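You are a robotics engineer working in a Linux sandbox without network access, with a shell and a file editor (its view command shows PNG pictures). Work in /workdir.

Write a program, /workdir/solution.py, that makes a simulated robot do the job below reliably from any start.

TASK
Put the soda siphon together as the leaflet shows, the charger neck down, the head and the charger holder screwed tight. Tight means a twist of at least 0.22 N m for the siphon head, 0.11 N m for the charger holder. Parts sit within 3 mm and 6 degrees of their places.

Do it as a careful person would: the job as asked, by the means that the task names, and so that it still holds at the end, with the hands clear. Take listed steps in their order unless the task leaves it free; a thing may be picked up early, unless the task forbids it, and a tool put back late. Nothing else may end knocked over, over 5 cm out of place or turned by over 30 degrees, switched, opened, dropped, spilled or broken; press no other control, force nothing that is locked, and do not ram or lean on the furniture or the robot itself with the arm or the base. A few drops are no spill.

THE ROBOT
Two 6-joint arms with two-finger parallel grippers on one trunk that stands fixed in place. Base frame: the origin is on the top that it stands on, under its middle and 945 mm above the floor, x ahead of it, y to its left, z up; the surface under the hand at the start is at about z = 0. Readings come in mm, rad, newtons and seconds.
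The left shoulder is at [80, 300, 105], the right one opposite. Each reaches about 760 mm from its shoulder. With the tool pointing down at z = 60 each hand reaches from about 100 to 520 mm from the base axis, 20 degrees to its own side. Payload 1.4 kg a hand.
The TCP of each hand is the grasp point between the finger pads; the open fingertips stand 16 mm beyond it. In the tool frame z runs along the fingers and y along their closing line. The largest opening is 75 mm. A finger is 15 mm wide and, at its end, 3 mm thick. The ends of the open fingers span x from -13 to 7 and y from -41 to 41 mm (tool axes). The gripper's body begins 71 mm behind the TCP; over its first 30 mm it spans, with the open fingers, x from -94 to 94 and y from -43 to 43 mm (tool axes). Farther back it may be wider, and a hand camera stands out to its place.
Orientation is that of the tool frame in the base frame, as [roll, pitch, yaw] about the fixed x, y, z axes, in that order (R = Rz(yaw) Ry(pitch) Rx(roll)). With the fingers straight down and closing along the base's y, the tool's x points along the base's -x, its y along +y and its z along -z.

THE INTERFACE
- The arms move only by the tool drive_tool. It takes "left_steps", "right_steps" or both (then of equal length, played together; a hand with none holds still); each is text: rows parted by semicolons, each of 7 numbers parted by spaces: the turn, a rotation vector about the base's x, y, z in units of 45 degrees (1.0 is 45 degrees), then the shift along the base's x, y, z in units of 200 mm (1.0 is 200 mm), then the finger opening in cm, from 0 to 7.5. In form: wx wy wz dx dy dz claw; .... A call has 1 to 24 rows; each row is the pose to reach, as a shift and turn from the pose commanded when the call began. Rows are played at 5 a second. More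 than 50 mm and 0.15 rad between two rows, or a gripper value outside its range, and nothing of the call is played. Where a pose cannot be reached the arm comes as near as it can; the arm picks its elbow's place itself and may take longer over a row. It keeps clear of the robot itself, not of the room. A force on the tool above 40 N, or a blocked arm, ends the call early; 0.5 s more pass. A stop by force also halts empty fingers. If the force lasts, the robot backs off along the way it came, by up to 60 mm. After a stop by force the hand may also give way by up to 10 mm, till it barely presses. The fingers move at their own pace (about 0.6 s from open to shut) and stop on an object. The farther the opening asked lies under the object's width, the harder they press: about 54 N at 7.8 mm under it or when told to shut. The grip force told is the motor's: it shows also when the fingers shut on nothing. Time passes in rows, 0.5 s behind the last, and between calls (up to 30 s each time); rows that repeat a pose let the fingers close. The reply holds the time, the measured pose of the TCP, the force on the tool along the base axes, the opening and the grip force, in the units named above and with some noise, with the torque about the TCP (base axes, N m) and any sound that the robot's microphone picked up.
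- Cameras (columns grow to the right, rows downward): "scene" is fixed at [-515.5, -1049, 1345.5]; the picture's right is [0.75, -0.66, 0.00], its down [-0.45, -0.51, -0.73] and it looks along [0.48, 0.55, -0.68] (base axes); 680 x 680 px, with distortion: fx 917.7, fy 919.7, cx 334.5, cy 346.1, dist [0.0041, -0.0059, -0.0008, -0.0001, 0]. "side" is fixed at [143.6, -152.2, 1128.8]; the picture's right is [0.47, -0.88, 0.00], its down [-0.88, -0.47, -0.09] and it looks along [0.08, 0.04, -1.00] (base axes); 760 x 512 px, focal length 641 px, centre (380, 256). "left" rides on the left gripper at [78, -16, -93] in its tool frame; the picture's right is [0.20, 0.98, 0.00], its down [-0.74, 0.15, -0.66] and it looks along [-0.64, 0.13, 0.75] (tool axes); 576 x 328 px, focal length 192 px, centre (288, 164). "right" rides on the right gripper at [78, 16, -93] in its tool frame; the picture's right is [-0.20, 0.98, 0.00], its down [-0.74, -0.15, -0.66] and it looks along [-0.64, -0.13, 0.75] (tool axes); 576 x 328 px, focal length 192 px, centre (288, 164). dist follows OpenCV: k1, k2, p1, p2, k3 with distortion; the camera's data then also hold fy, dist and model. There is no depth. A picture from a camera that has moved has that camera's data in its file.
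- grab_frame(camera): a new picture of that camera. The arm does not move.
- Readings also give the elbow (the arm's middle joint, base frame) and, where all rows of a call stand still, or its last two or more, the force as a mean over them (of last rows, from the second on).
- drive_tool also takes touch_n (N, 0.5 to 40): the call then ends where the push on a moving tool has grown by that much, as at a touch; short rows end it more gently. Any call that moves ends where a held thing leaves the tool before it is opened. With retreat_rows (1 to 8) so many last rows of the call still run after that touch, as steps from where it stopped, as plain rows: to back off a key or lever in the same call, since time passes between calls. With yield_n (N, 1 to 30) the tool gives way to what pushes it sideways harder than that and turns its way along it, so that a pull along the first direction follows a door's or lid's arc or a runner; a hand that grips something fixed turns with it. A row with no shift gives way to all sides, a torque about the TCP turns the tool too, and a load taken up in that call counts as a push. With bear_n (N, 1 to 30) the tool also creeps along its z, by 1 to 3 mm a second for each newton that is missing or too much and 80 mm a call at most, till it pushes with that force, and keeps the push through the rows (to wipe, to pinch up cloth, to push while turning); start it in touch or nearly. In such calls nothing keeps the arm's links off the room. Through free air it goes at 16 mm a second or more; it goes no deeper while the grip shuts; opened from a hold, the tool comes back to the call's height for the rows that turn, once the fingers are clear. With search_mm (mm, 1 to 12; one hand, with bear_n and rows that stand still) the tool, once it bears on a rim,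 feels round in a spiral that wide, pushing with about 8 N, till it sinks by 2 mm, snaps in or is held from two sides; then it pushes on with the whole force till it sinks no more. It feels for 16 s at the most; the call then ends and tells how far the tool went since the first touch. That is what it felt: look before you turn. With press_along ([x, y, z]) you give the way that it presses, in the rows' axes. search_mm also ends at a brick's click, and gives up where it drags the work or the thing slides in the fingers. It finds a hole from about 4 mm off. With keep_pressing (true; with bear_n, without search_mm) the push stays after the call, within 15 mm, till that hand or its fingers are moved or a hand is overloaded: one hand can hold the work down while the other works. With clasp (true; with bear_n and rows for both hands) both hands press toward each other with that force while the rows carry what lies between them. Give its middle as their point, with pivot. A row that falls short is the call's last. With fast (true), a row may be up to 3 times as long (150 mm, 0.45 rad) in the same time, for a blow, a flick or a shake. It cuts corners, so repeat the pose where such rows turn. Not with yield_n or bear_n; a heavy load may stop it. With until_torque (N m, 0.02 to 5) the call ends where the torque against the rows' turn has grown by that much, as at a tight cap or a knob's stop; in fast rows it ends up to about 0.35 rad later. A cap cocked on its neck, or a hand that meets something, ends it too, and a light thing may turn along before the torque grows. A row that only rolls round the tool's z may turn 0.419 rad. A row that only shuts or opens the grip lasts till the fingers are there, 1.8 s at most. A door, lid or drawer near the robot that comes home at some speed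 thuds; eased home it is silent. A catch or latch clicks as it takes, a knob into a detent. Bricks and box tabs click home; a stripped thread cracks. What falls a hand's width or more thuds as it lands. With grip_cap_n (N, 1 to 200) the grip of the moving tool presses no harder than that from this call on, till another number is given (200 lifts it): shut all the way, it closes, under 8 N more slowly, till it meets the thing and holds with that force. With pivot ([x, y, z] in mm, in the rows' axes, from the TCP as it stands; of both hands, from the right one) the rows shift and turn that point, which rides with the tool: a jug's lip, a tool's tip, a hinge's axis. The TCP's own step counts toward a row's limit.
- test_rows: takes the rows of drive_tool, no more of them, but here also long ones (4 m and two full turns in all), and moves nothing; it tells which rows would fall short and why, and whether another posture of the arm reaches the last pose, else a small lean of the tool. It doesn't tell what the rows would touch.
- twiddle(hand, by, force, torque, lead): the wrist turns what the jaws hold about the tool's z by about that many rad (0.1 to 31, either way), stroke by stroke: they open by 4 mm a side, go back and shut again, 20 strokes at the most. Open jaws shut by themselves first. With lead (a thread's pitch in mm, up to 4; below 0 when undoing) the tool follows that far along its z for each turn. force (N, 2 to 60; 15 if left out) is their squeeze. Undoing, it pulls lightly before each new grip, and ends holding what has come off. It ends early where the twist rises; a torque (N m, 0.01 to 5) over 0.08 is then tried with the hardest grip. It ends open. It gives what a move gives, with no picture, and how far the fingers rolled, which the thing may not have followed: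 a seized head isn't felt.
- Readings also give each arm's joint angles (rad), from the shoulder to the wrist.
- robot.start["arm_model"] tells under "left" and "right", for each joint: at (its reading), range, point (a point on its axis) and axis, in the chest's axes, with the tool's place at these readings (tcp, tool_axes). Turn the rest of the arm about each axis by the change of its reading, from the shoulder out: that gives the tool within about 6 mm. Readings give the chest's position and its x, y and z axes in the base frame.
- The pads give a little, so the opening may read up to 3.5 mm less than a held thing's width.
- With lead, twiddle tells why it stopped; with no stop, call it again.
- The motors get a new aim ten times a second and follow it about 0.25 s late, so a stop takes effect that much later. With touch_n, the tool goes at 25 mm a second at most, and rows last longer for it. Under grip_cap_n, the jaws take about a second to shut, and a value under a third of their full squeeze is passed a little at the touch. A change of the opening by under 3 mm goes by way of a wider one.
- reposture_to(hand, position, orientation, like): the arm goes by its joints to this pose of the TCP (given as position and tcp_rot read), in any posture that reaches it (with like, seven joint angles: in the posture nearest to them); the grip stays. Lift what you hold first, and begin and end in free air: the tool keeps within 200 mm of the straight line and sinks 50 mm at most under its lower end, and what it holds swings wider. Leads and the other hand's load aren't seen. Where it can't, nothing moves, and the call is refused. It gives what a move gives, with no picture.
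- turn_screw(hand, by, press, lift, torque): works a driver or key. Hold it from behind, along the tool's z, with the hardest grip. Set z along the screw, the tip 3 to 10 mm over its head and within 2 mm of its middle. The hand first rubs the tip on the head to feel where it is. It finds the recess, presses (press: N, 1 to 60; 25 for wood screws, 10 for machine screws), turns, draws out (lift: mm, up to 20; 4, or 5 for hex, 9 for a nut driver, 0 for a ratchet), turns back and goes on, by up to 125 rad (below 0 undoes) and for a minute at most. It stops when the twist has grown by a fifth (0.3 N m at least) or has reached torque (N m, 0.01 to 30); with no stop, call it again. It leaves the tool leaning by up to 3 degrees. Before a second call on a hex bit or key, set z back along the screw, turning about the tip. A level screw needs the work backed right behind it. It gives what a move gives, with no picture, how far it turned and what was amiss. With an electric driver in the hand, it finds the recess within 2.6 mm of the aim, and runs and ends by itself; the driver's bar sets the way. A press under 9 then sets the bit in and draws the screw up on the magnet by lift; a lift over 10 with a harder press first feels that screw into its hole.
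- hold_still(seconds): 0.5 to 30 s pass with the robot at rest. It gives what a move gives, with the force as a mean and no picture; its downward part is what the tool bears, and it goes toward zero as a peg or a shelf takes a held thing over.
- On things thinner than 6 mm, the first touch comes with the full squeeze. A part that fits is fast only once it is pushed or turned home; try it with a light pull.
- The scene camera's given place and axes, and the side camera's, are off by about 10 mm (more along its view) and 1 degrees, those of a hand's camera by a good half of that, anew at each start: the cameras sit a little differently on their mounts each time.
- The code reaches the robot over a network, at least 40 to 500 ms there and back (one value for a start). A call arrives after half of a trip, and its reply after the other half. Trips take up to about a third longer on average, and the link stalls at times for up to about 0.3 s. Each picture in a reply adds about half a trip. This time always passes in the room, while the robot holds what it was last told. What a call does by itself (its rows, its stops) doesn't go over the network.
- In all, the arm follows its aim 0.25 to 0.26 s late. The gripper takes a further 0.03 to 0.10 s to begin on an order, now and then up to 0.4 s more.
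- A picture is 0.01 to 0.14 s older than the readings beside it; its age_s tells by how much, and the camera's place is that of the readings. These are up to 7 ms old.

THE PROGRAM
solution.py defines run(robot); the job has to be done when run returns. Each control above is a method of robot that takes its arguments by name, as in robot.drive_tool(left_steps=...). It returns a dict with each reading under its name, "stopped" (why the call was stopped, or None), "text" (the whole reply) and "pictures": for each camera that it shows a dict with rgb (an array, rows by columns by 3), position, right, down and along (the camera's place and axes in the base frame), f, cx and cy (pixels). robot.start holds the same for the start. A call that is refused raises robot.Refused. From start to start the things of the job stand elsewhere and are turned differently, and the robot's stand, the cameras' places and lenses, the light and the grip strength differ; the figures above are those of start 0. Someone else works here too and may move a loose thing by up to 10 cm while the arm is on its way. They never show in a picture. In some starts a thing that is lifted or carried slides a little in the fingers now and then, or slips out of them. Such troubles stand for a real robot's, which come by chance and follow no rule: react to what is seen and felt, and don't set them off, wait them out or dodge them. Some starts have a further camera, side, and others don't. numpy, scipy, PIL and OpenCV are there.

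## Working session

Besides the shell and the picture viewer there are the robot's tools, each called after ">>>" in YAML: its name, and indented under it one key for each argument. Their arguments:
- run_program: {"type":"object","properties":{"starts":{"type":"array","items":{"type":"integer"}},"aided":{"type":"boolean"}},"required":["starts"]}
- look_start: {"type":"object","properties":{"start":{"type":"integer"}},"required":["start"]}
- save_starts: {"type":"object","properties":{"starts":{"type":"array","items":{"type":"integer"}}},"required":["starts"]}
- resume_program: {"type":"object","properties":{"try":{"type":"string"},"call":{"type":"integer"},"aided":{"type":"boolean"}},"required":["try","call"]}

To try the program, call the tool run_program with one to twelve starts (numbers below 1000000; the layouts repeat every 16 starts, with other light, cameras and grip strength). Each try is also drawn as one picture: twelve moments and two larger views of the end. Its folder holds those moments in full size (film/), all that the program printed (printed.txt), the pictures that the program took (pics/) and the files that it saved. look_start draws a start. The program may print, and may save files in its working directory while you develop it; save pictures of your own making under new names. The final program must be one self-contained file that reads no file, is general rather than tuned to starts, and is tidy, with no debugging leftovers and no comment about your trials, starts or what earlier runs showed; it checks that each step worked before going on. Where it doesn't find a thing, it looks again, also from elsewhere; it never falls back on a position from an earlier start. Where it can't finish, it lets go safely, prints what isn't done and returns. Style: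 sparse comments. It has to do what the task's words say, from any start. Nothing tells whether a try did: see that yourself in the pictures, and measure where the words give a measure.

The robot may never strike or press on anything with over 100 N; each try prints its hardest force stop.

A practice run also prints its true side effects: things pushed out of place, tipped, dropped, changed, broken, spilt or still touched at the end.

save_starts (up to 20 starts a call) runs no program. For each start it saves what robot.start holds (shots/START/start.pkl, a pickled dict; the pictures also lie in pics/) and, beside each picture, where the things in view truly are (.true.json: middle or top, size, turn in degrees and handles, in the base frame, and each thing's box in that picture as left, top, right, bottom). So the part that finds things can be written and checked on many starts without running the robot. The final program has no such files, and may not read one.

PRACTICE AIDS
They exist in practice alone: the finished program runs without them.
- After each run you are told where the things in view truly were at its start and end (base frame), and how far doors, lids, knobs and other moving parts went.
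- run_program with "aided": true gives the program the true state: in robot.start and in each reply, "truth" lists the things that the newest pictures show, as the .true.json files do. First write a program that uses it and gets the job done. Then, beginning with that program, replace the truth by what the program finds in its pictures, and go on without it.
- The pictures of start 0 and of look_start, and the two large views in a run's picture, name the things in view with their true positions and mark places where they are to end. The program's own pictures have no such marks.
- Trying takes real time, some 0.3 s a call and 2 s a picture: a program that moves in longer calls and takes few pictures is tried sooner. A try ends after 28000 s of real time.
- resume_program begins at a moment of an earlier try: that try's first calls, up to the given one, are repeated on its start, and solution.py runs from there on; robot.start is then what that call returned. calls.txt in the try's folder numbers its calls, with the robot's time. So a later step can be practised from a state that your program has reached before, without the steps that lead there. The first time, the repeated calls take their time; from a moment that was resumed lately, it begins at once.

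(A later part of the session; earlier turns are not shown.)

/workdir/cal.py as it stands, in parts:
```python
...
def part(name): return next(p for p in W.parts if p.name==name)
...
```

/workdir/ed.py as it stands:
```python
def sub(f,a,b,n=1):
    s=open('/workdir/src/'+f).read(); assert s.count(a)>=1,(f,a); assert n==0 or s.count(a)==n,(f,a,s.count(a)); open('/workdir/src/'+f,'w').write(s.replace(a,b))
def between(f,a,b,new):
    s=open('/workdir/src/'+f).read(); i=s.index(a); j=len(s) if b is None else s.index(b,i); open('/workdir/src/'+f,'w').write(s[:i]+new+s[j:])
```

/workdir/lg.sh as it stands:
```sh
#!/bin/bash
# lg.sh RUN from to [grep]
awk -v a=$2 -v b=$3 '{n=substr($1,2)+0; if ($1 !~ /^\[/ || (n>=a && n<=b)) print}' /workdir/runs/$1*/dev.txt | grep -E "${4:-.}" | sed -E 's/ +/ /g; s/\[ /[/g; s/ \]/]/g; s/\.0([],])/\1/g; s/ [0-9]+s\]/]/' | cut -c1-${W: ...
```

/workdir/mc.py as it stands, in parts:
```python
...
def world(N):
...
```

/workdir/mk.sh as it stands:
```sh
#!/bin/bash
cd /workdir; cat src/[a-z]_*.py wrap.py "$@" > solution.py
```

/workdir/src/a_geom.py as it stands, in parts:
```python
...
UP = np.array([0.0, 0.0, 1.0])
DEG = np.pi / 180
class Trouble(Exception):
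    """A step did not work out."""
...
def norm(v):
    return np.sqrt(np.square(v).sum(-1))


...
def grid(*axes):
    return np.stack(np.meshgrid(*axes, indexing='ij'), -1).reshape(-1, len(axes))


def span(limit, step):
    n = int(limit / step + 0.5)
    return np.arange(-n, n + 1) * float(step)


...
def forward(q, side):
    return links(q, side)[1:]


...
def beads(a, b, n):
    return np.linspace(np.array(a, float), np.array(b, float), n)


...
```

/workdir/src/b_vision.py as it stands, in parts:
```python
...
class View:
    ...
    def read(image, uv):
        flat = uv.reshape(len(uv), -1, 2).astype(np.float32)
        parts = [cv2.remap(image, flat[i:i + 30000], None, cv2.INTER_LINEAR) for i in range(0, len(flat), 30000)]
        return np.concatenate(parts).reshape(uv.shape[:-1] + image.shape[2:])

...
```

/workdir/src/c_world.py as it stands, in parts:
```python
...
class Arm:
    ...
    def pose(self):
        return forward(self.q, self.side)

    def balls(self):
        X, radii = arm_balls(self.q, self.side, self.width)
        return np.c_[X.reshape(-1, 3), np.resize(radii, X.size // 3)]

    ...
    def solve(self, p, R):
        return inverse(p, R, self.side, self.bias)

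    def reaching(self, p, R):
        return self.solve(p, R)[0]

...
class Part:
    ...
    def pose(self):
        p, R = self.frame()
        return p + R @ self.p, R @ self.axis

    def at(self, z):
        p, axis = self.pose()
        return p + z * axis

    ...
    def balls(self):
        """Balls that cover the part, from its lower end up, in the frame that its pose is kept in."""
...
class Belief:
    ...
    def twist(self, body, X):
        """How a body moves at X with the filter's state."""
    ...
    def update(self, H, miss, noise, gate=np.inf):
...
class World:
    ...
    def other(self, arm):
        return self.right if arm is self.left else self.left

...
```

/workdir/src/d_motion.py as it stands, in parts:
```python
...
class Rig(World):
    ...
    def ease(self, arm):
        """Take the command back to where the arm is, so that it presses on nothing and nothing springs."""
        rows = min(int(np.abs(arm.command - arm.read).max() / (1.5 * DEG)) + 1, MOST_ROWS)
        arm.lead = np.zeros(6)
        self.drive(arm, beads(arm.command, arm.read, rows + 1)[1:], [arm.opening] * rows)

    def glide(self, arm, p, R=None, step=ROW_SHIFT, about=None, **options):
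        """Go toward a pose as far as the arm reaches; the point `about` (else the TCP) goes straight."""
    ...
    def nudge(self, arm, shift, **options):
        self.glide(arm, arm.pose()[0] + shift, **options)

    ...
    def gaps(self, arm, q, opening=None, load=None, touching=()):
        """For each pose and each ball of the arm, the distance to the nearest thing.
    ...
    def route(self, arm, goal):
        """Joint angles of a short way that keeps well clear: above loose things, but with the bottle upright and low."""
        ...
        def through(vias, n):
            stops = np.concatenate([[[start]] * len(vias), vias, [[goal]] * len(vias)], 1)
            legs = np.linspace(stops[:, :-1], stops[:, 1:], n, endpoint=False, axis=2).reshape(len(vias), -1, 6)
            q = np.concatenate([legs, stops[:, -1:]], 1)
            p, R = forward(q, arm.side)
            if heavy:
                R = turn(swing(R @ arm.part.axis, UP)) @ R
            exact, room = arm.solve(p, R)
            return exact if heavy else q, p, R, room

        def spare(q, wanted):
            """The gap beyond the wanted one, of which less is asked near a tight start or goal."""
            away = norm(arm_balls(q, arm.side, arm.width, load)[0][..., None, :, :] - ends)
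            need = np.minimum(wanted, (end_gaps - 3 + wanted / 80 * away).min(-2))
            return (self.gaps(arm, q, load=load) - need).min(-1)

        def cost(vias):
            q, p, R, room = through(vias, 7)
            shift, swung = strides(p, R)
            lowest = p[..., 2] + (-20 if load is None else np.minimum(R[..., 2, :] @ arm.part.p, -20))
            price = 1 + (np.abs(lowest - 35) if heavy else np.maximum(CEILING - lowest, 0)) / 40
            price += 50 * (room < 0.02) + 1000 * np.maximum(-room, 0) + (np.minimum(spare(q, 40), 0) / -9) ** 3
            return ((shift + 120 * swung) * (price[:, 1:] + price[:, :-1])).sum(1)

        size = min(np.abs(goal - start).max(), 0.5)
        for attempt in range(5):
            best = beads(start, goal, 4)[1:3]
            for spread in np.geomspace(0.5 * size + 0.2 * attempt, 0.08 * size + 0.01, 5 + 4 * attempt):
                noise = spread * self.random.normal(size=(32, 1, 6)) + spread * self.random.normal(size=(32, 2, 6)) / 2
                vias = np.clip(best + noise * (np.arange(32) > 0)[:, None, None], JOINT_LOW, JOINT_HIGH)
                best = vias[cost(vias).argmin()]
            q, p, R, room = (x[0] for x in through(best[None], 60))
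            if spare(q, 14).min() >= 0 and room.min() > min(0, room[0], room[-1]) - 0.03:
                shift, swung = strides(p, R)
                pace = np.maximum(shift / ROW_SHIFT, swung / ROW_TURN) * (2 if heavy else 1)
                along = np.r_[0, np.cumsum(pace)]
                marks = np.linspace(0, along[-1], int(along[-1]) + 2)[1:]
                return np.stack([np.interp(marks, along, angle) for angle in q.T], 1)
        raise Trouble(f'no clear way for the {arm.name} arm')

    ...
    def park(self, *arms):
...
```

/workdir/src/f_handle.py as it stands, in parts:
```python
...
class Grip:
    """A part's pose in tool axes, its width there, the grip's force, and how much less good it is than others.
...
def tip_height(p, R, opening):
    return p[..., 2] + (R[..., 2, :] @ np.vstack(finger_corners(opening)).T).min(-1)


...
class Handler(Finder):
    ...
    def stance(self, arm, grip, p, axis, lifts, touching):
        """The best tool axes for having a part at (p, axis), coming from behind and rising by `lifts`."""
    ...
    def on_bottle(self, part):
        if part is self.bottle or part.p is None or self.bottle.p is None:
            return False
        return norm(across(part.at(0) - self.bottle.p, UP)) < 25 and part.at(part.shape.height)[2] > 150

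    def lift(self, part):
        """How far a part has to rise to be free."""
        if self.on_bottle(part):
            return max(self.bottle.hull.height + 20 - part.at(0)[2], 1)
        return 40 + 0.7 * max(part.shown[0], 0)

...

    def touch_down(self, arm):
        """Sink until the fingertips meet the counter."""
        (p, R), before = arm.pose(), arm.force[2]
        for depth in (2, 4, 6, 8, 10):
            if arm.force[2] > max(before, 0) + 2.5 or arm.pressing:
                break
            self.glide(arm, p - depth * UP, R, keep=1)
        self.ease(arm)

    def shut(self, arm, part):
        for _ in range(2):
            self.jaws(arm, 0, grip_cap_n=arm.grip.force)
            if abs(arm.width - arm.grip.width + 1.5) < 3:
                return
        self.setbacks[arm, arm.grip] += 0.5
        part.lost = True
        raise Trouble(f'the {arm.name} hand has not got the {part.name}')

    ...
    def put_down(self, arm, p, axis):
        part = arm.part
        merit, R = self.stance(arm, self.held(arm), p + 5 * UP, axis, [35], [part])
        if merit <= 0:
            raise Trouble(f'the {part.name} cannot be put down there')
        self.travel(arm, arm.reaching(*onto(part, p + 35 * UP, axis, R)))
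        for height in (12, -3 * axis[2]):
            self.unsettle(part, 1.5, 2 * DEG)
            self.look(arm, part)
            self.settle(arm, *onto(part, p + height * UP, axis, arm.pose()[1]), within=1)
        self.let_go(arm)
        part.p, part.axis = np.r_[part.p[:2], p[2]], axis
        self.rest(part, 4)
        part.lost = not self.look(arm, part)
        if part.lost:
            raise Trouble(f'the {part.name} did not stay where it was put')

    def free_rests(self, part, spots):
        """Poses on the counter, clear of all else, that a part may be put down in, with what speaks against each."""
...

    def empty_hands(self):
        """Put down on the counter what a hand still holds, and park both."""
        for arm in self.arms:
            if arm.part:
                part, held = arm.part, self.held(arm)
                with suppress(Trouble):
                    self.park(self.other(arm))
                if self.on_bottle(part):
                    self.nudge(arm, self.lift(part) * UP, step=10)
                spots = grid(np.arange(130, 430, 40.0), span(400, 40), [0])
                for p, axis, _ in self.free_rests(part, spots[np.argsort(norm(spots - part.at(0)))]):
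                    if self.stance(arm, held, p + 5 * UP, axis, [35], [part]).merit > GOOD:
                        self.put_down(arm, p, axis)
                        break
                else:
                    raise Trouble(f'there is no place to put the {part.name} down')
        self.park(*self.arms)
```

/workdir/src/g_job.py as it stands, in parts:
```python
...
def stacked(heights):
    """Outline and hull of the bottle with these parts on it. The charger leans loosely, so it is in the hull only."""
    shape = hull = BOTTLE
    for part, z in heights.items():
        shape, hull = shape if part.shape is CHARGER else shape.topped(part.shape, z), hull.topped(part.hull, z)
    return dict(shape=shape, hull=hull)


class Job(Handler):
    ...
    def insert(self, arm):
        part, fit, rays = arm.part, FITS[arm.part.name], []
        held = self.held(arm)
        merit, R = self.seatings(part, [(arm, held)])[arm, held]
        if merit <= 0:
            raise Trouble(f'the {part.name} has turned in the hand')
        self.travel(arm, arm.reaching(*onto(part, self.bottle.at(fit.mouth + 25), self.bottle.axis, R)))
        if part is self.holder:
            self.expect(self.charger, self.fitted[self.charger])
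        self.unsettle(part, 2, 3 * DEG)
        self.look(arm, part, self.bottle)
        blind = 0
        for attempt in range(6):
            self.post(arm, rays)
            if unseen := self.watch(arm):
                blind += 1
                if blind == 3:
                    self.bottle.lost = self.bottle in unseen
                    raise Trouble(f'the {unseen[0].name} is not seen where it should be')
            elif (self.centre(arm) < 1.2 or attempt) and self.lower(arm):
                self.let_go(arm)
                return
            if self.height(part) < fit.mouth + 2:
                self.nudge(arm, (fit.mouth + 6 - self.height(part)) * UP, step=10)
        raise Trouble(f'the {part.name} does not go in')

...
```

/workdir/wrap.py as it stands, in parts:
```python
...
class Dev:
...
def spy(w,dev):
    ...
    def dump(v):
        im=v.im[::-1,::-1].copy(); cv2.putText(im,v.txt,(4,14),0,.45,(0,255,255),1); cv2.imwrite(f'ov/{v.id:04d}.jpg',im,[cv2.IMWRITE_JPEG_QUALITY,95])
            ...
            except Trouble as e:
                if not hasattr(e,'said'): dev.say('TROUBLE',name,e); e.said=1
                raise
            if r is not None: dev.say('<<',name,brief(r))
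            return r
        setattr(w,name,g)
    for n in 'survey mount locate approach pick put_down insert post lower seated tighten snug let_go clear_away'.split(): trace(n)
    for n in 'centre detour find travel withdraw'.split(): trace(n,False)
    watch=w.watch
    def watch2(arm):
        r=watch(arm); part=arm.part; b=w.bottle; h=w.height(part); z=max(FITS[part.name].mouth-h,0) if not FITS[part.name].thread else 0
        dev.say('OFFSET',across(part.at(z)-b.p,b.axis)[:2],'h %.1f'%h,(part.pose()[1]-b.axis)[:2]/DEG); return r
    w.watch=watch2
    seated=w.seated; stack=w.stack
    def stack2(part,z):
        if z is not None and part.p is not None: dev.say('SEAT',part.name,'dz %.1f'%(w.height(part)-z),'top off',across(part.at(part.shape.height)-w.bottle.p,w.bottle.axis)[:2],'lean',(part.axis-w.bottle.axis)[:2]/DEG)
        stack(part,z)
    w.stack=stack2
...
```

```bash
cd /workdir && python3 - <<'EOF'
s=open('wrap.py').read()
s=s.replace("    watch=w.watch\n","""    route=w.route
    def route2(arm,goal):
        try: return route(arm,goal)
        except Trouble:
            pickle.dump(dict(arm=arm.name,goal=goal,arms=[dict(read=a.read,error=a.error,width=a.width,part=a.part and a.part.name,grip=a.grip and vars(a.grip)) for a in w.arms],parts=[dict(p=p.p,axis=p.axis,shown=p.shown,lost=p.lost) for p in w.parts],boxes=[dict(p=b.p,R=b.R) for b in w.boxes],fitted={p.name:z for p,z in w.fitted.items()}),open(f'route{dev.n}.pkl','wb')); raise
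    w.route=route2
    watch=w.watch
""",1)
open('wrap.py','w').write(s)
EOF
cat > rt.py <<'EOF'
from mc import *
def load(f):
    d=pickle.load(open(f,'rb')); w=world(2); by={p.name:p for p in w.parts}
    for p,v in zip(w.parts,d['parts']): vars(p).update(v)
    for p,v in zip(w.boxes,d['boxes']): vars(p).update(v)
    w.fitted={by[n]:z for n,z in d['fitted'].items()}; vars(w.bottle).update(stacked(w.fitted)); w.to_do=[p for p in w.to_do if p not in w.fitted]
    for a,v in zip(w.arms,d['arms']):
        vars(a).update(v); a.part=by.get(a.part); a.grip=a.grip and Grip(**a.grip)
        if a.part: a.part.arm=a
    return w,getattr(w,d['arm']),d['goal']
if __name__=='__main__':
    w,arm,goal=load(sys.argv[1]); L=arm.part.balls() if arm.part else None
    for n,q in (('start',arm.q),('goal',goal)):
        g=w.gaps(arm,q,load=L); print(n,q/DEG,forward(q,arm.side)[0],'room %.2f'%arm.solve(*forward(q,arm.side))[1],'gap %.1f ball'%g.min(),g.argmin(),g.round())
    print('bottle',w.bottle.p,'other',w.other(arm).pose()[0])
    for i in range(3):
        t=time.time()
        try: print(len(w.route(arm,goal)),time.time()-t)
        except Trouble as e: print(e,time.time()-t)
EOF
./mk.sh x6.py; export OMP_NUM_THREADS=1; (timeout 570 python3 mock.py 1 1 > /tmp/m1.txt 2>&1 &  timeout 570 python3 mock.py 14 1 > /tmp/m2.txt 2>&1; wait); cat /tmp/m1.txt; ls runs/m14_1/route* runs/m1_1/route*; python3 rt.py runs/m14_1/route446.pkl
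```

```text
1 1 [] seated 0 {} hits {'table': (np.float64(-0.1), 79)} sim 156 calls 89 cpu 78 unused []
        mock: lying measuring sleeve [347.  35.  14.] 323
     Working on the measuring sleeve: the measuring sleeve slipped out of the left hand.
     Working on the measuring sleeve: the measuring sleeve cannot be put down there.
     Working on the measuring sleeve: there is no place to put the measuring sleeve down.
     Working on the measuring sleeve: there is no place to put the measuring sleeve down.
     Working on the measuring sleeve: there is no place to put the measuring sleeve down.
     Working on the measuring sleeve: there is no place to put the measuring sleeve down.
     Working on the measuring sleeve: there is no place to put the measuring sleeve down.
     Working on the measuring sleeve: there is no place to put the measuring sleeve down.
     Not done: measuring sleeve, riser tube, siphon head, charger, charger holder.
        mock: lying measuring sleeve [346.  36.  14.] -37
maxrss 245
runs/m14_1/route446.pkl
start [ 30.   -2.5 124.9  30.5  91.5   2.7] [336.4 142.9  54.5] room 0.75 gap 8.2 ball 14 [ 51. 110. 165. 217. 240. 240. 250. 261. 269. 274. 266.  84.  23.  42.   8.  37.  68.  29.  52.  80.  55.  74.  98.  35.  42.  90.  99. 110. 118. 107.  82.  91.  45.  99.  61.  90.  57.  80.  65.  70.  64.  64.  64.
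  57.  57.  48.  48.  49.  49.  49.  49.  51.]
goal [ 22.6  13.1 107.5  48.   64.6 -64.8] [370.1 132.4  49.4] room 0.64 gap 10.8 ball 14 [ 51. 109. 162. 213. 245. 250. 282. 302. 309. 288. 266.  76.  57.  53.  11.  17.  32.  45.  50.  62.  80.  84.  59.  37.  49. 112. 125. 123. 111. 100.  64.  51.  59.  46.  85.  50.  63.  44.  75.  44.  65.  41.  59.
  40.  52.  36.  43.  34.  43.  44.  44.  46.]
bottle [335.7  22.9  -0.2] other [ 279.7 -330.   300. ]
no clear way for the left arm 6.148925065994263
no clear way for the left arm 6.807843208312988
no clear way for the left arm 7.091541290283203ls: cannot access 'runs/m1_1/route*': No such file or directory
```

```bash
cd /workdir && W=200 ./lg.sh m1_1 68 86
```

```text
[68] drive l 13 d [104.6 -59.5 64.6] w78 P [321.9 -34.2 191.1] F [0. 0. 0.] Tz -0.02 -0.04 g 75.0 0 
[70] drive l 16 d [-50. 359.7 112.9] w97 P [271.8 325.8 304.6] F [0. 0. 0.] Tz -0.02 -0.02 g 75.0 0 
[70] see l sleeve True q0.69 n82 sh [-3.8 0. 2.9] rot [1.7 2. -5.] est [347.5 36.8 13.7] [46.3 -33.5]
[70] see l sleeve True q0.59 n81 sh [-1.4 2. 1.3] rot [-0.9 -1.3 -1.] est [345. 38.5 13.8] [45.8 -34.]
[70] << find ()
[70] FOUND measuring sleeve [345. 38.5 13.8] [0.8 -0.6 0.1] true [347. 35. 14.] 85 scatter 47 bottle 129
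[70] << detour (1.11,(1.21,left,10/104),([230.6 0. 11.],[1. 0. 0.1]))
[70] >> pick left sleeve 10/104 az-37 t=130
[70] >> approach left sleeve 10/104 az-37 t=130
[71] drive l 15 d [42.7 -266.1 -212.1] w45 P [315.2 59.4 93.7] F [0. 0. 0.] Tz 0.0 -0.07 g 38.0 0 
[72] see l sleeve True q0.70 n119 sh [-1.7 -1.3 1.2] rot [0.9 1.1 -0.1] est [344.8 37. 13.8] [45.8 -34.1] true [347. 35. 14.] 85
[73] drive l 6 d [8. -8.4 -41.7] w1 P [322.7 51. 51.5] F [0. 0. 0.] Tz -0.05 -0.05 g 38.0 0 
[74] see l sleeve True q0.72 n149 sh [-1.3 0.8 0.8] rot [0.4 0.6 0.2] est [344.5 37.1 13.8] [45.9 -34.1] true [347. 35. 14.] 85
[75] drive l 3 d [4.1 -2.9 -21.5] w0 P [326.9 48.2 30.1] F [0. 0. 0.] Tz -0.03 0.02 g 38.0 0 
[76] see l sleeve True q0.72 n161 sh [-0.9 0.6 0.5] rot [0.1 0.1 0.] est [344.3 37.2 13.8] [45.9 -34.1] true [347. 35. 14.] 85
[77] drive l 1 d [0.1 -0. -1.9] w0 P [326.6 48.2 27.2] F [0. 0. 0.] Tz -0.01 -0.01 g 38.0 0 
[78] drive l 1 d [0.1 -0.1 -2.] w0 P [327.2 48.3 25.8] F [0. 0. 0.] Tz 0.03 0.09 g 38.0 0 
[79] drive l 1 d [0.1 -0. -2.] w0 P [327.2 48.1 23.6] F [0. 0. 0.] Tz -0.03 -0.05 g 38.0 0 
[80] drive l 1 d [0.1 -0. -2.] w0 P [327.2 48.2 23.2] F [0. 0. 2.6] Tz 0.01 0.0 g 38.0 0 
[81] drive l 1 d [0. -0. 1.5] w0 P [327. 47.9 23.4] F [0. 0. 0.] Tz 0.03 0.06 g 38.0 0 
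[82] drive l 2 d [0. 0. 0.] w0 {'grip_cap_n': 15} P [327.1 47.7 23.4] F [0. 0. 0.] Tz 0.01 -0.1 g 20.8 0 
[83] see l sleeve True q0.72 n51 sh [-0.2 0. 0.1] rot [-0.2 -0.3 0.] est [344.2 37. 13.8] [45.9 -34.] true [347. 35. 14.] 85
[84] drive l 5 d [-1.1 0.4 40.5] w0 P [326.4 49.1 63.7] F [0. 0. 0.] Tz 0.01 0.06 g 20.8 0 
[85] see l sleeve True q0.71 n51 sh [-0. 0. 0.] rot [-0.2 -0.2 0.1] est [344.3 37.5 53.8] [45.9 -34.] true [346. 36. 54.] 85
[85] >> put_down left [230.6 0. 11.] [1. 0. 0.1] t=148
[85] TROUBLE put_down the measuring sleeve cannot be put down there
[85] >> mount sleeve True t=148
[85] TROUBLE mount there is no place to put the measuring sleeve down
[85] >> mount sleeve True t=148
[85] TROUBLE mount there is no place to put the measuring sleeve down
[85] >> mount sleeve True t=148
[85] TROUBLE mount there is no place to put the measuring sleeve down
[85] >> mount sleeve True t=148
[85] TROUBLE mount there is no place to put the measuring sleeve down
[85] >> mount sleeve True t=148
[85] TROUBLE mount there is no place to put the measuring sleeve down
[85] >> mount sleeve True t=148
[85] TROUBLE mount there is no place to put the measuring sleeve down
[85] >> clear_away t=148
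[85] >> let_go left t=148
[86] drive l 1 d [0.2 0.4 0.] w0 P [326.3 49. 63.7] F [0. 0. 0.] Tz 0.03 -0.03 g 20.8 0 
```

```bash
cd /workdir && cat > /tmp/e7.py <<'EOF'
exec(open('/workdir/ed.py').read())
between('f_handle.py','    def touch_down(','    def shut(','''    def touch_down(self, arm):
        """Sink until the fingertips meet the counter, and learn their height from that."""
        (p, R), free = arm.pose(), np.clip(arm.force[2], 0, 3)
        for depth in (2, 4, 6, 8, 10):
            self.glide(arm, p - depth * UP, R, keep=1)
            if arm.force[2] > free + 2.5:
                miss = -tip_height(*arm.pose(), arm.width)
                self.belief.update(self.belief.twist(arm, p)[2:3], np.array([miss]), 2 * np.eye(1), 4)
                break
        self.ease(arm)

''')
sub('f_handle.py',"self.stance(arm, self.held(arm), p + 5 * UP, axis, [35], [part])","self.stance(arm, self.held(arm), p + 8 * UP, axis, [27], [part])")
between('f_handle.py','    def empty_hands(',None,'''    def set_aside(self, arm):
        part, held = arm.part, self.held(arm)
        if self.on_bottle(part):
            self.nudge(arm, self.lift(part) * UP, step=10)
        spots = grid(np.arange(130, 430, 40.0), span(400, 40), [0])
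        spots = spots[np.argsort(norm(spots - part.at(0)) + self.random.uniform(0, 150, len(spots)))]
        for tried, (p, axis, _) in enumerate(self.free_rests(part, spots)):
            if self.stance(arm, held, p + 8 * UP, axis, [27], [part]).merit > max(1.1 - 0.005 * tried, 0.1):
                return self.put_down(arm, p, axis)
        raise Trouble(f'there is no place to put the {part.name} down')

    def empty_hands(self):
        """Put down on the counter what a hand still holds, and park both."""
        for arm in self.arms:
            if arm.part:
                with suppress(Trouble):
                    self.park(self.other(arm))
                self.set_aside(arm)
        self.park(*self.arms)


''')
sub('g_job.py','''        if merit <= 0:
            raise Trouble(f'the {part.name} has turned in the hand')''','''        if merit <= 0:
            self.setbacks[arm, arm.grip] += 1
            raise Trouble(f'the {part.name} has turned in the hand')''')
sub('d_motion.py','''            legs = np.linspace(stops[:, :-1], stops[:, 1:], n, endpoint=False, axis=2).reshape(len(vias), -1, 6)
            q = np.concatenate([legs, stops[:, -1:]], 1)
''','''            t = np.sin(np.arange(n)[:, None] / n * np.pi / 2) ** 2
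            legs = stops[:, :-1, None] * (1 - t) + stops[:, 1:, None] * t
            q = np.concatenate([legs.reshape(len(vias), -1, 6), stops[:, -1:]], 1)
''')
sub('d_motion.py',"through(vias, 7)","through(vias, 8)")
sub('d_motion.py','''        for attempt in range(5):
            best = beads(start, goal, 4)[1:3]
''','''        feet, turned = forward(np.array([start, goal]), arm.side)
        for attempt in range(6):
            best = arm.reaching(feet + 30 * attempt * UP, turned) if attempt % 2 else beads(start, goal, 4)[1:3]
''')
sub('d_motion.py',"spare(q, 14).min() >= 0","spare(q, 14 - 1.5 * attempt).min() >= 0")
sub('d_motion.py',"through(best[None], 60)","through(best[None], 80)")
EOF
python3 /tmp/e7.py; tail -c 300 src/f_handle.py | cat -A | tail -5; for f in src/*.py; do tail -c 3 $f | xxd | head -1; done;  python3 rt.py runs/m14_1/route446.pkl | tail -3
```

```text
                    self.park(self.other(arm))$
                self.set_aside(arm)$
        self.park(*self.arms)$
$
$
15 1.7679626941680908
11 1.8114194869995117
21 1.6591553688049316bash: xxd: command not found
bash: xxd: command not found
bash: xxd: command not found
bash: xxd: command not found
bash: xxd: command not found
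bash: xxd: command not found
bash: xxd: command not found
```

```bash
cd /workdir && ./mk.sh x6.py; export OMP_NUM_THREADS=1; (timeout 570 python3 mock.py 1 1 > /tmp/m1.txt 2>&1 &  timeout 570 python3 mock.py 0 1 > /tmp/m2.txt 2>&1; wait); cat /tmp/m1.txt /tmp/m2.txt
```

```text
1 1 [] seated 5 {'siphon head': 0.51, 'charger holder': np.float64(0.47)} hits {'table': (np.float64(-2.0), 592), 'reach right': (np.float64(-0.07), 447)} sim 1182 calls 805 cpu 252 unused []
        mock: lying measuring sleeve [330.  22.  14.] 29
     Working on the measuring sleeve: the measuring sleeve slipped out of the left hand.
        mock: lying measuring sleeve [261.  -1.  14.] 45
        mock: lying riser tube [288. 188.   9.] 237
     Working on the riser tube: the riser tube slipped out of the right hand.
        mock: lying riser tube [267.   1.   9.] -135
     Working on the riser tube: the riser tube does not go in.
        mock: lying riser tube [331. 200.   9.] 45
        mock: lying siphon head [230.  64.  23.] 259
     Working on the siphon head: the siphon head slipped out of the left hand.
        mock: lying charger [284. 189.   9.] 138
     Working on the charger: the charger slipped out of the left hand.
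        mock: lying charger [351. 179.   9.] -135
        mock: lying charger [303. 134.   9.] 0
        mock: lying charger holder [ 286. -118.   17.] 138
     Working on the charger holder: the charger holder slipped out of the right hand.
        mock: lying charger holder [ 261. -136.   17.] 179
maxrss 244
0 1 [] seated 3 {'siphon head': 0.51} hits {'table': (np.float64(-0.7), 200), 'right siphon head': (np.float64(-5.7), 268)} sim 660 calls 412 cpu 179 unused []
        mock: lying measuring sleeve [258. -64.  14.] 259
     Working on the measuring sleeve: the measuring sleeve slipped out of the left hand.
        mock: lying riser tube [351. -77.   9.] 15
     Working on the riser tube: the riser tube slipped out of the right hand.
        mock: lying riser tube [260. -91.   9.] 45
        mock: lying siphon head [384.  14.  23.] 2
     Working on the siphon head: the siphon head slipped out of the right hand.
        mock: lying siphon head [398.  -0.  23.] 45
        mock: lying charger [263. -47.   9.] 239
     Working on the charger: the charger slipped out of the right hand.
     Working on the charger: neither hand can take the charger to its place.
     Working on the charger: neither hand can take the charger to its place.
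     Working on the charger: neither hand can take the charger to its place.
     Working on the charger: neither hand can take the charger to its place.
     Working on the charger: neither hand can take the charger to its place.
     Working on the charger: neither hand can take the charger to its place.
     Not done: charger, charger holder.
maxrss 244
```

```bash
cd /workdir && grep -E "DROP|FOUND|MISSING|>> (pick|put_down)|TROUBLE|detour" runs/m1_1/dev.txt runs/m0_1/dev.txt -h | sed -E 's/ +/ /g' | cut -c1-170; W=170 ./lg.sh m1_1 175 250 'OFFSET|>>|<<|see' | head -70
```

```text
[28 47s] >> pick left bottle 183/50 az-105 t=63
[38 50s] >> put_down left [410. 150. 0.] [0. 0. 1.] t=76
[49 52s] >> pick left sleeve 56/35 az-8 t=95
[59 55s] DROP measuring sleeve row 4 12 at [329.1 22.3 230.1] low 201
[61 55s] TROUBLE travel the measuring sleeve slipped out of the left hand
[70 62s] FOUND measuring sleeve [328.3 25.6 13.8] [0.9 0.5 0.1] true [330. 22. 14.] 85 scatter 3 bottle 149
[70 66s] << detour (0.78,(0.83,right,10/104),([239.2 -20.8 11. ],[0.7 0.7 0.1]))
[70 66s] >> pick right sleeve 10/104 az29 t=131
[86 67s] >> put_down right [239.2 -20.8 11. ] [0.7 0.7 0.1] t=149
[96 69s] >> pick right sleeve 55/90 az45 t=163
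[133 78s] >> pick right tube 165/78 az75 t=211
[143 81s] DROP riser tube row 1 14 at [204.6 214.8 228.7] low 144
[145 81s] TROUBLE travel the riser tube slipped out of the right hand
[155 86s] FOUND riser tube [282.3 186.7 11.7] [-0.5 -0.8 0. ] true [288. 188. 9.] 86 scatter 83 bottle 134
[158 89s] << detour (1.11,(1.19,left,65/-90),([320. 60. 3.5],[-0.7 -0.7 0.1]))
[158 89s] >> pick left tube 65/-90 az57 t=256
[173 91s] >> put_down left [320. 60. 3.5] [-0.7 -0.7 0.1] t=274
[183 94s] >> pick left tube 165/90 az-135 t=291
[307 121s] TROUBLE insert the riser tube does not go in
[309 122s] >> put_down left [270. 140. 3.5] [0.7 0.7 0.1] t=415
[322 127s] >> pick left tube 165/90 az45 t=437
[377 142s] >> pick left head 67/42 az-90 t=501
[387 144s] DROP siphon head row 4 16 at [228.4 64.7 212.3] low 181
[389 144s] TROUBLE travel the siphon head slipped out of the left hand
[400 147s] FOUND siphon head [226.2 64.5 24.2] [-0.2 -1. -0.1] true [230. 64. 23.] 97 scatter 2 bottle 201
[403 149s] >> pick left head 59/90 az-101 t=548
[505 171s] >> pick left charger 52/50 az-8 t=728
[515 173s] DROP charger row 3 9 at [280.2 188.3 237.6] low 206
[517 173s] TROUBLE travel the charger slipped out of the left hand
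[526 176s] FOUND charger [282.9 184.3 8.9] [-0.7 0.7 0. ] true [284. 189. 9.] 90 scatter 5 bottle 134
[526 187s] >> pick right bottle 124/90 az-31 t=760
[536 190s] >> put_down right [260. 25. 0.] [0. 0. 1.] t=773
[546 195s] << detour (0.37,(0.42,left,26/-90),([372.8 202.8 9. ],[-0.7 -0.7 0. ]))
[546 195s] >> pick left charger 26/-90 az-42 t=789
[560 196s] >> put_down left [372.8 202.8 9. ] [-0.7 -0.7 0. ] t=806
[570 200s] << detour (1.06,(1.11,left,26/90),([272.8 135. 9. ],[1. 0. 0.]))
[570 200s] >> pick left charger 26/90 az-135 t=821
[586 201s] >> put_down left [272.8 135. 9. ] [1. 0. 0.] t=842
[596 203s] >> pick left charger 50/90 az-0 t=859
[634 214s] >> pick right holder 50/55 az75 t=908
[645 216s] DROP charger holder row 1 12 at [ 283.6 -119.1 136.1] low 104
[647 216s] TROUBLE travel the charger holder slipped out of the right hand
[656 219s] FOUND charger holder [ 284. -117.1 16.8] [-0.8 0.7 0. ] true [ 286. -118. 17.] 90 scatter 2 bottle 147
[659 223s] << detour (0.86,(0.91,right,12/-76),([ 292.5 -135. 16.7],[-1. 0. 0.]))
[659 223s] >> pick right holder 12/-76 az-41 t=948
[674 225s] >> put_down right [ 292.5 -135. 16.7] [-1. 0. 0.] t=966
[684 227s] >> pick left holder 50/55 az180 t=979
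[28 48s] >> pick right bottle 183/50 az30 t=63
[38 50s] >> put_down right [335. -75. 0.] [0. 0. 1.] t=74
[48 54s] << detour (0.39,(0.39,left,60/42),([305. 180. 0.],[0. 0. 1.]))
[48 54s] >> pick left sleeve 60/42 az-30 t=88
[58 57s] DROP measuring sleeve row 6 11 at [229.2 19.3 251.8] low 223
[60 57s] TROUBLE travel the measuring sleeve slipped out of the left hand
[79 77s] FOUND measuring sleeve [256.5 -63.5 13.8] [-0.2 -1. 0.1] true [258. -64. 14.] 85 scatter 87 bottle 79
[79 85s] >> pick right bottle 183/50 az38 t=144
[89 87s] >> put_down right [ 385. -125. 0.] [0. 0. 1.] t=155
[99 89s] >> pick right sleeve 55/-62 az79 t=168
[143 102s] >> pick right tube 165/65 az59 t=230
[153 105s] DROP riser tube row 6 9 at [349.6 -75.2 319.6] low 236
[155 105s] TROUBLE travel the riser tube slipped out of the right hand
[164 109s] FOUND riser tube [353.7 -74.4 11.7] [1. 0.3 0. ] true [351. -77. 9.] 86 scatter 4 bottle 60
[167 114s] << detour (0.74,(0.79,right,65/118),([ 200. -150. 3.5],[0.7 0.7 0.1]))
[167 114s] >> pick right tube 65/118 az24 t=271
[181 116s] >> put_down right [ 200. -150. 3.5] [0.7 0.7 0.1] t=288
[191 118s] >> pick right tube 164/90 az45 t=303
[242 131s] >> pick right head 67/42 az45 t=368
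[252 134s] DROP siphon head row 1 11 at [379.2 14.1 137.7] low 106
[254 134s] TROUBLE travel the siphon head slipped out of the right hand
[263 137s] FOUND siphon head [381.2 14.3 23.3] [ 1. 0. -0.1] true [384. 14. 23.] 97 scatter 2 bottle 140
[266 140s] << detour (0.85,(1.15,right,63/118),([372.7 -22.3 26.6],[ 0.7 0.7 -0.1]))
[266 140s] >> pick right head 63/118 az2 t=412
[276 141s] >> put_down right [372.7 -22.3 26.6] [ 0.7 0.7 -0.1] t=425
[286 144s] >> pick left head 62/75 az41 t=440
[390 168s] >> pick right charger 52/50 az60 t=622
[400 170s] DROP charger row 1 9 at [256.8 -17.9 178.6] low 146
[402 170s] TROUBLE travel the charger slipped out of the right hand
[412 173s] FOUND charger [259.1 -47.2 8.9] [-0.5 -0.9 0. ] true [263. -47. 9.] 90 scatter 29 bottle 148
[412 174s] << detour (-1,None,None)
[412 174s] TROUBLE mount neither hand can take the charger to its place
[412 175s] << detour (-1,None,None)
[412 175s] TROUBLE mount neither hand can take the charger to its place
[412 176s] << detour (-1,None,None)
[412 176s] TROUBLE mount neither hand can take the charger to its place
[412 177s] << detour (-1,None,None)
[412 177s] TROUBLE mount neither hand can take the charger to its place
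[412 178s] << detour (-1,None,None)
[412 178s] TROUBLE mount neither hand can take the charger to its place
[412 179s] << detour (-1,None,None)
[412 179s] TROUBLE mount neither hand can take the charger to its place
[175] see l riser True q0.99 n79 sh [0.2 0.1 3.9] rot [-0.1 0.1 -0.] est [259.4 1.1 42.6] [-40.5 -40.4] true [266. 3. 41.] 85
[177] see l riser True q0.99 n79 sh [0.2 0.1 3.8] rot [-0.1 0.1 -0.] est [259.8 -0.3 21.7] [-40.4 -40.4] true [267. 1. 20.] 85
[178] >> let_go left t=282
[181] << let_go tube
[182] see l riser True q0.99 n141 sh [-1.4 -2.2 9.3] rot [1. -1. -0.1] est [260.7 0.3 10.] [-40.5 -40.3] true [267. 1. 9.] 86
[183] >> pick left tube 165/90 az-135 t=291
[183] >> approach left tube 165/90 az-135 t=291
[185] see l riser True q0.91 n109 sh [2.8 1.6 2.2] rot [0.1 -0.1 0.1] est [262.1 0.7 9.9] [-40.5 -40.4] true [267. 1. 9.] 86
[187] see l riser True q0.92 n151 sh [0.5 1.1 1.8] rot [-0.1 0.1 -0.] est [262.3 0.9 9.8] [-40.5 -40.4] true [267. 1. 9.] 86
[189] see l riser True q0.93 n187 sh [0.3 0.9 1.6] rot [0.3 -0.3 0.1] est [262.2 0.9 10.] [-40.5 -40.4] true [267. 1. 9.] 86
[196] see l riser True q0.92 n148 sh [1.7 1.9 4.2] rot [-0.2 0.2 0.1] est [262.4 -0.2 10.] [-40.5 -40.3] true [268. 1. 10.] 86
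[198] see l riser True q0.92 n145 sh [1.4 2.2 4.1] rot [-0.5 0.5 0.] est [263.1 -0.1 49.5] [-40.5 -40.3] true [268. 2. 50.] 86
[198] >> insert left t=311
[201] see l riser True q0.92 n145 sh [-4.5 -0.1 -2.1] rot [-0.1 -0.3 -0.] est [411.2 147.9 297.8] [-0.1 -0.1] true [413. 149. 299.] 0
[201] see l bottle False q0.00 n0 sh [0. 0. 0.] rot [0. 0. 0.] est [410.2 147.5 90.] [0. -0.] true [414. 149. 90.] 0
[201] see l bottle False q0.00 n0 sh [0. 0. 0.] rot [0. 0. 0.] est [410.2 147.5 90.] [0. -0.] true [414. 149. 90.] 0
[201] >> post left () t=318
[203] see l riser True q0.92 n145 sh [-4.3 -0.1 -1.6] rot [-0. 0.3 0.] est [411. 147.9 297.7] [-0.1 -0.1] true [413. 149. 299.] 0
[203] see l bottle False q0.00 n0 sh [0. 0. 0.] rot [0. 0. 0.] est [410.2 147.5 90.] [0. -0.] true [414. 149. 90.] 0
[203] see l bottle False q0.00 n0 sh [0. 0. 0.] rot [0. 0. 0.] est [410.2 147.5 90.] [0. -0.] true [414. 149. 90.] 0
[204] see r bottle True q0.67 n111 sh [1.7 -0.3 1.6] rot [0.5 -0.1 -0.] est [410.3 147.5 90.] [0. -0.] true [414. 149. 90.] 0
[204] see r riser True q0.88 n106 sh [-5. -8.8 3.] rot [-0.1 0.4 0.] est [409.3 147.3 302.4] [0.3 0.3] true [413. 149. 299.] 0
[204] OFFSET [-1.7 -0.4] h 217.4 [0.3 0.3]
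[207] see l riser True q0.92 n148 sh [-3.4 -0.1 -1.4] rot [-0.1 -0. 0.] est [410.5 147. 279.4] [-0. -0.] true [414. 149. 278.] 1
[207] see l bottle False q0.00 n0 sh [0. 0. 0.] rot [0. 0. 0.] est [410.4 147.4 90.] [0. -0.] true [414. 149. 90.] 0
[207] see l bottle False q0.00 n0 sh [0. 0. 0.] rot [0. 0. 0.] est [410.4 147.4 90.] [0. -0.] true [414. 149. 90.] 0
[208] see r bottle True q0.66 n110 sh [0.3 0.7 -0.3] rot [0.4 -0.1 -0.] est [410.5 147.4 90.] [0. -0.1] true [414. 149. 90.] 0
[208] see r riser True q0.87 n122 sh [-1.9 -5.6 -6.1] rot [-0.9 0.2 -0.] est [410.1 145.9 274.2] [0.1 0.1] true [414. 149. 278.] 1
[208] OFFSET [-0.5 -1.5] h 189.2 [0.1 0.1]
[210] see l riser True q0.92 n147 sh [-3.2 -0.1 -1.2] rot [0. 0.2 0.] est [410.5 147.2 279.3] [0.1 -0.] true [415. 150. 283.] 1
[210] see l bottle False q0.00 n0 sh [0. 0. 0.] rot [0. 0. 0.] est [410.4 147.5 90.] [0.1 -0.1] true [414. 149. 90.] 0
[210] see l bottle False q0.00 n0 sh [0. 0. 0.] rot [0. 0. 0.] est [410.4 147.5 90.] [0.1 -0.1] true [414. 149. 90.] 0
[211] see r bottle True q0.67 n109 sh [0.1 0.2 -0.1] rot [0.4 -0. -0.] est [410.4 147.5 90.] [0.1 -0.1] true [414. 149. 90.] 0
[211] see r riser True q0.88 n116 sh [-0.5 -1.2 0.5] rot [-1. 0.1 0.] est [410.3 146.8 279.7] [0. 0.2] true [415. 150. 283.] 1
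[211] OFFSET [-0.2 -1.] h 194.7 [-0. 0.3]
[213] see l riser True q0.93 n147 sh [-3. -0.1 -1.1] rot [0.1 0.2 0.] est [410.5 147.2 279.] [0.1 -0.] true [415. 151. 282.] 1
[213] see l bottle False q0.00 n0 sh [0. 0. 0.] rot [0. 0. 0.] est [410.4 147.5 90.] [0.1 -0.1] true [414. 149. 90.] 0
[213] see l bottle False q0.00 n0 sh [0. 0. 0.] rot [0. 0. 0.] est [410.4 147.5 90.] [0.1 -0.1] true [414. 149. 90.] 0
[214] see r bottle True q0.67 n109 sh [0.1 0.3 -0.1] rot [0.3 -0. -0.] est [410.4 147.5 90.] [0.1 -0.1] true [414. 149. 90.] 0
[214] see r riser True q0.87 n116 sh [0. 0.2 0.4] rot [-0.7 0.2 0.] est [410.3 146.9 279.1] [0.1 0.1] true [415. 151. 282.] 1
[214] OFFSET [-0.3 -0.7] h 194.1 [0. 0.2]
[216] see l riser True q0.92 n147 sh [-2.9 -0. -1.1] rot [0.1 0.2 0.] est [410.4 147.3 279.2] [0.1 -0.1] true [415. 151. 282.] 1
[216] see l bottle False q0.00 n0 sh [0. 0. 0.] rot [0. 0. 0.] est [410.4 147.5 90.] [0.1 -0.1] true [414. 149. 90.] 0
[216] see l bottle False q0.00 n0 sh [0. 0. 0.] rot [0. 0. 0.] est [410.4 147.5 90.] [0.1 -0.1] true [414. 149. 90.] 0
[217] see r bottle True q0.67 n109 sh [0. 0.1 -0.1] rot [0.3 -0. -0.] est [410.4 147.5 90.] [0.1 -0.1] true [414. 149. 90.] 0
[217] see r riser True q0.88 n116 sh [-0.1 -0. 0.1] rot [-0.6 0.2 0.] est [410.3 147. 279.2] [0.1 -0.] true [415. 151. 282.] 1
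[217] OFFSET [-0.4 -0.3] h 194.2 [0.1 0.1]
[217] << centre 4.50
[217] >> post left ([0.3 0.9 -0.3]) t=333
[219] see l riser True q0.92 n147 sh [-2.8 -0.1 -1.1] rot [0.1 0.2 -0.] est [410.3 147. 279.2] [0.1 -0.] true [415. 151. 282.] 1
[219] see l bottle False q0.00 n0 sh [0. 0. 0.] rot [0. 0. 0.] est [410.4 147.5 90.] [0.1 -0.1] true [414. 149. 90.] 0
[219] see l bottle False q0.00 n0 sh [0. 0. 0.] rot [0. 0. 0.] est [410.4 147.5 90.] [0.1 -0.1] true [414. 149. 90.] 0
[220] see r bottle True q0.58 n209 sh [-0.4 1.6 0.7] rot [0.6 -0.7 -0.] est [410.4 147.5 90.] [0. -0.1] true [414. 149. 90.] 0
[220] see r riser True q0.93 n60 sh [-4.5 -3.3 2.7] rot [0.2 0.2 -0.] est [410.5 148.6 280.2] [0.4 -0.] true [415. 151. 282.] 1
[220] OFFSET [-0.4 1.5] h 195.2 [0.3 0.]
[224] see l riser True q0.93 n148 sh [-2.8 -0.1 -1.2] rot [0. 0.1 0.] est [410.3 147. 279.4] [0.1 -0.1] true [415. 150. 281.] 1
[224] see l bottle False q0.00 n0 sh [0. 0. 0.] rot [0. 0. 0.] est [410.2 147.3 90.] [0.1 -0.1] true [414. 149. 90.] 0
[224] see l bottle False q0.00 n0 sh [0. 0. 0.] rot [0. 0. 0.] est [410.2 147.3 90.] [0.1 -0.1] true [414. 149. 90.] 0
[225] see r bottle True q0.59 n209 sh [1. 1.1 -1.1] rot [0.5 -0.5 -0.] est [410.3 147.3 90.] [0. -0.1] true [414. 149. 90.] 0
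[225] see r riser True q0.92 n62 sh [-2.6 -3. 0.7] rot [0.1 0.1 -0.] est [410.2 147. 280.6] [0.2 -0.] true [415. 150. 281.] 1
[225] OFFSET [-0.4 -0.] h 195.6 [0.1 0.]
[225] << centre 3.14
[225] >> lower left t=340
[227] see l riser True q0.92 n148 sh [-2.6 -0.1 -1.2] rot [-0. 0. 0.] est [410.6 146.6 273.6] [0. -0.1] true [415. 149. 274.] 1
[227] see l bottle False q0.00 n0 sh [0. 0. 0.] rot [0. 0. 0.] est [410.2 147.2 90.] [0. -0.1] true [414. 149. 90.] 0
[227] see l bottle False q0.00 n0 sh [0. 0. 0.] rot [0. 0. 0.] est [410.2 147.2 90.] [0. -0.1] true [414. 149. 90.] 0
[228] see r bottle True q0.58 n207 sh [1.1 1.3 -1.1] rot [0.5 -0.5 -0.] est [410.3 147.2 90.] [0. -0.1] true [414. 149. 90.] 0
[228] see r riser True q0.94 n64 sh [-2.1 -2.6 2.1] rot [0.1 0. -0.] est [410.5 146.5 276.] [0. 0.] true [415. 149. 274.] 1
[228] OFFSET [0.2 -0.6] h 191.0 [-0. 0.1]
[230] see l riser True q0.92 n149 sh [-2.6 -0.1 -1.2] rot [-0. -0.1 -0.] est [410.7 146.6 276.] [0.3 -0.3] true [415. 149. 274.] 2
```

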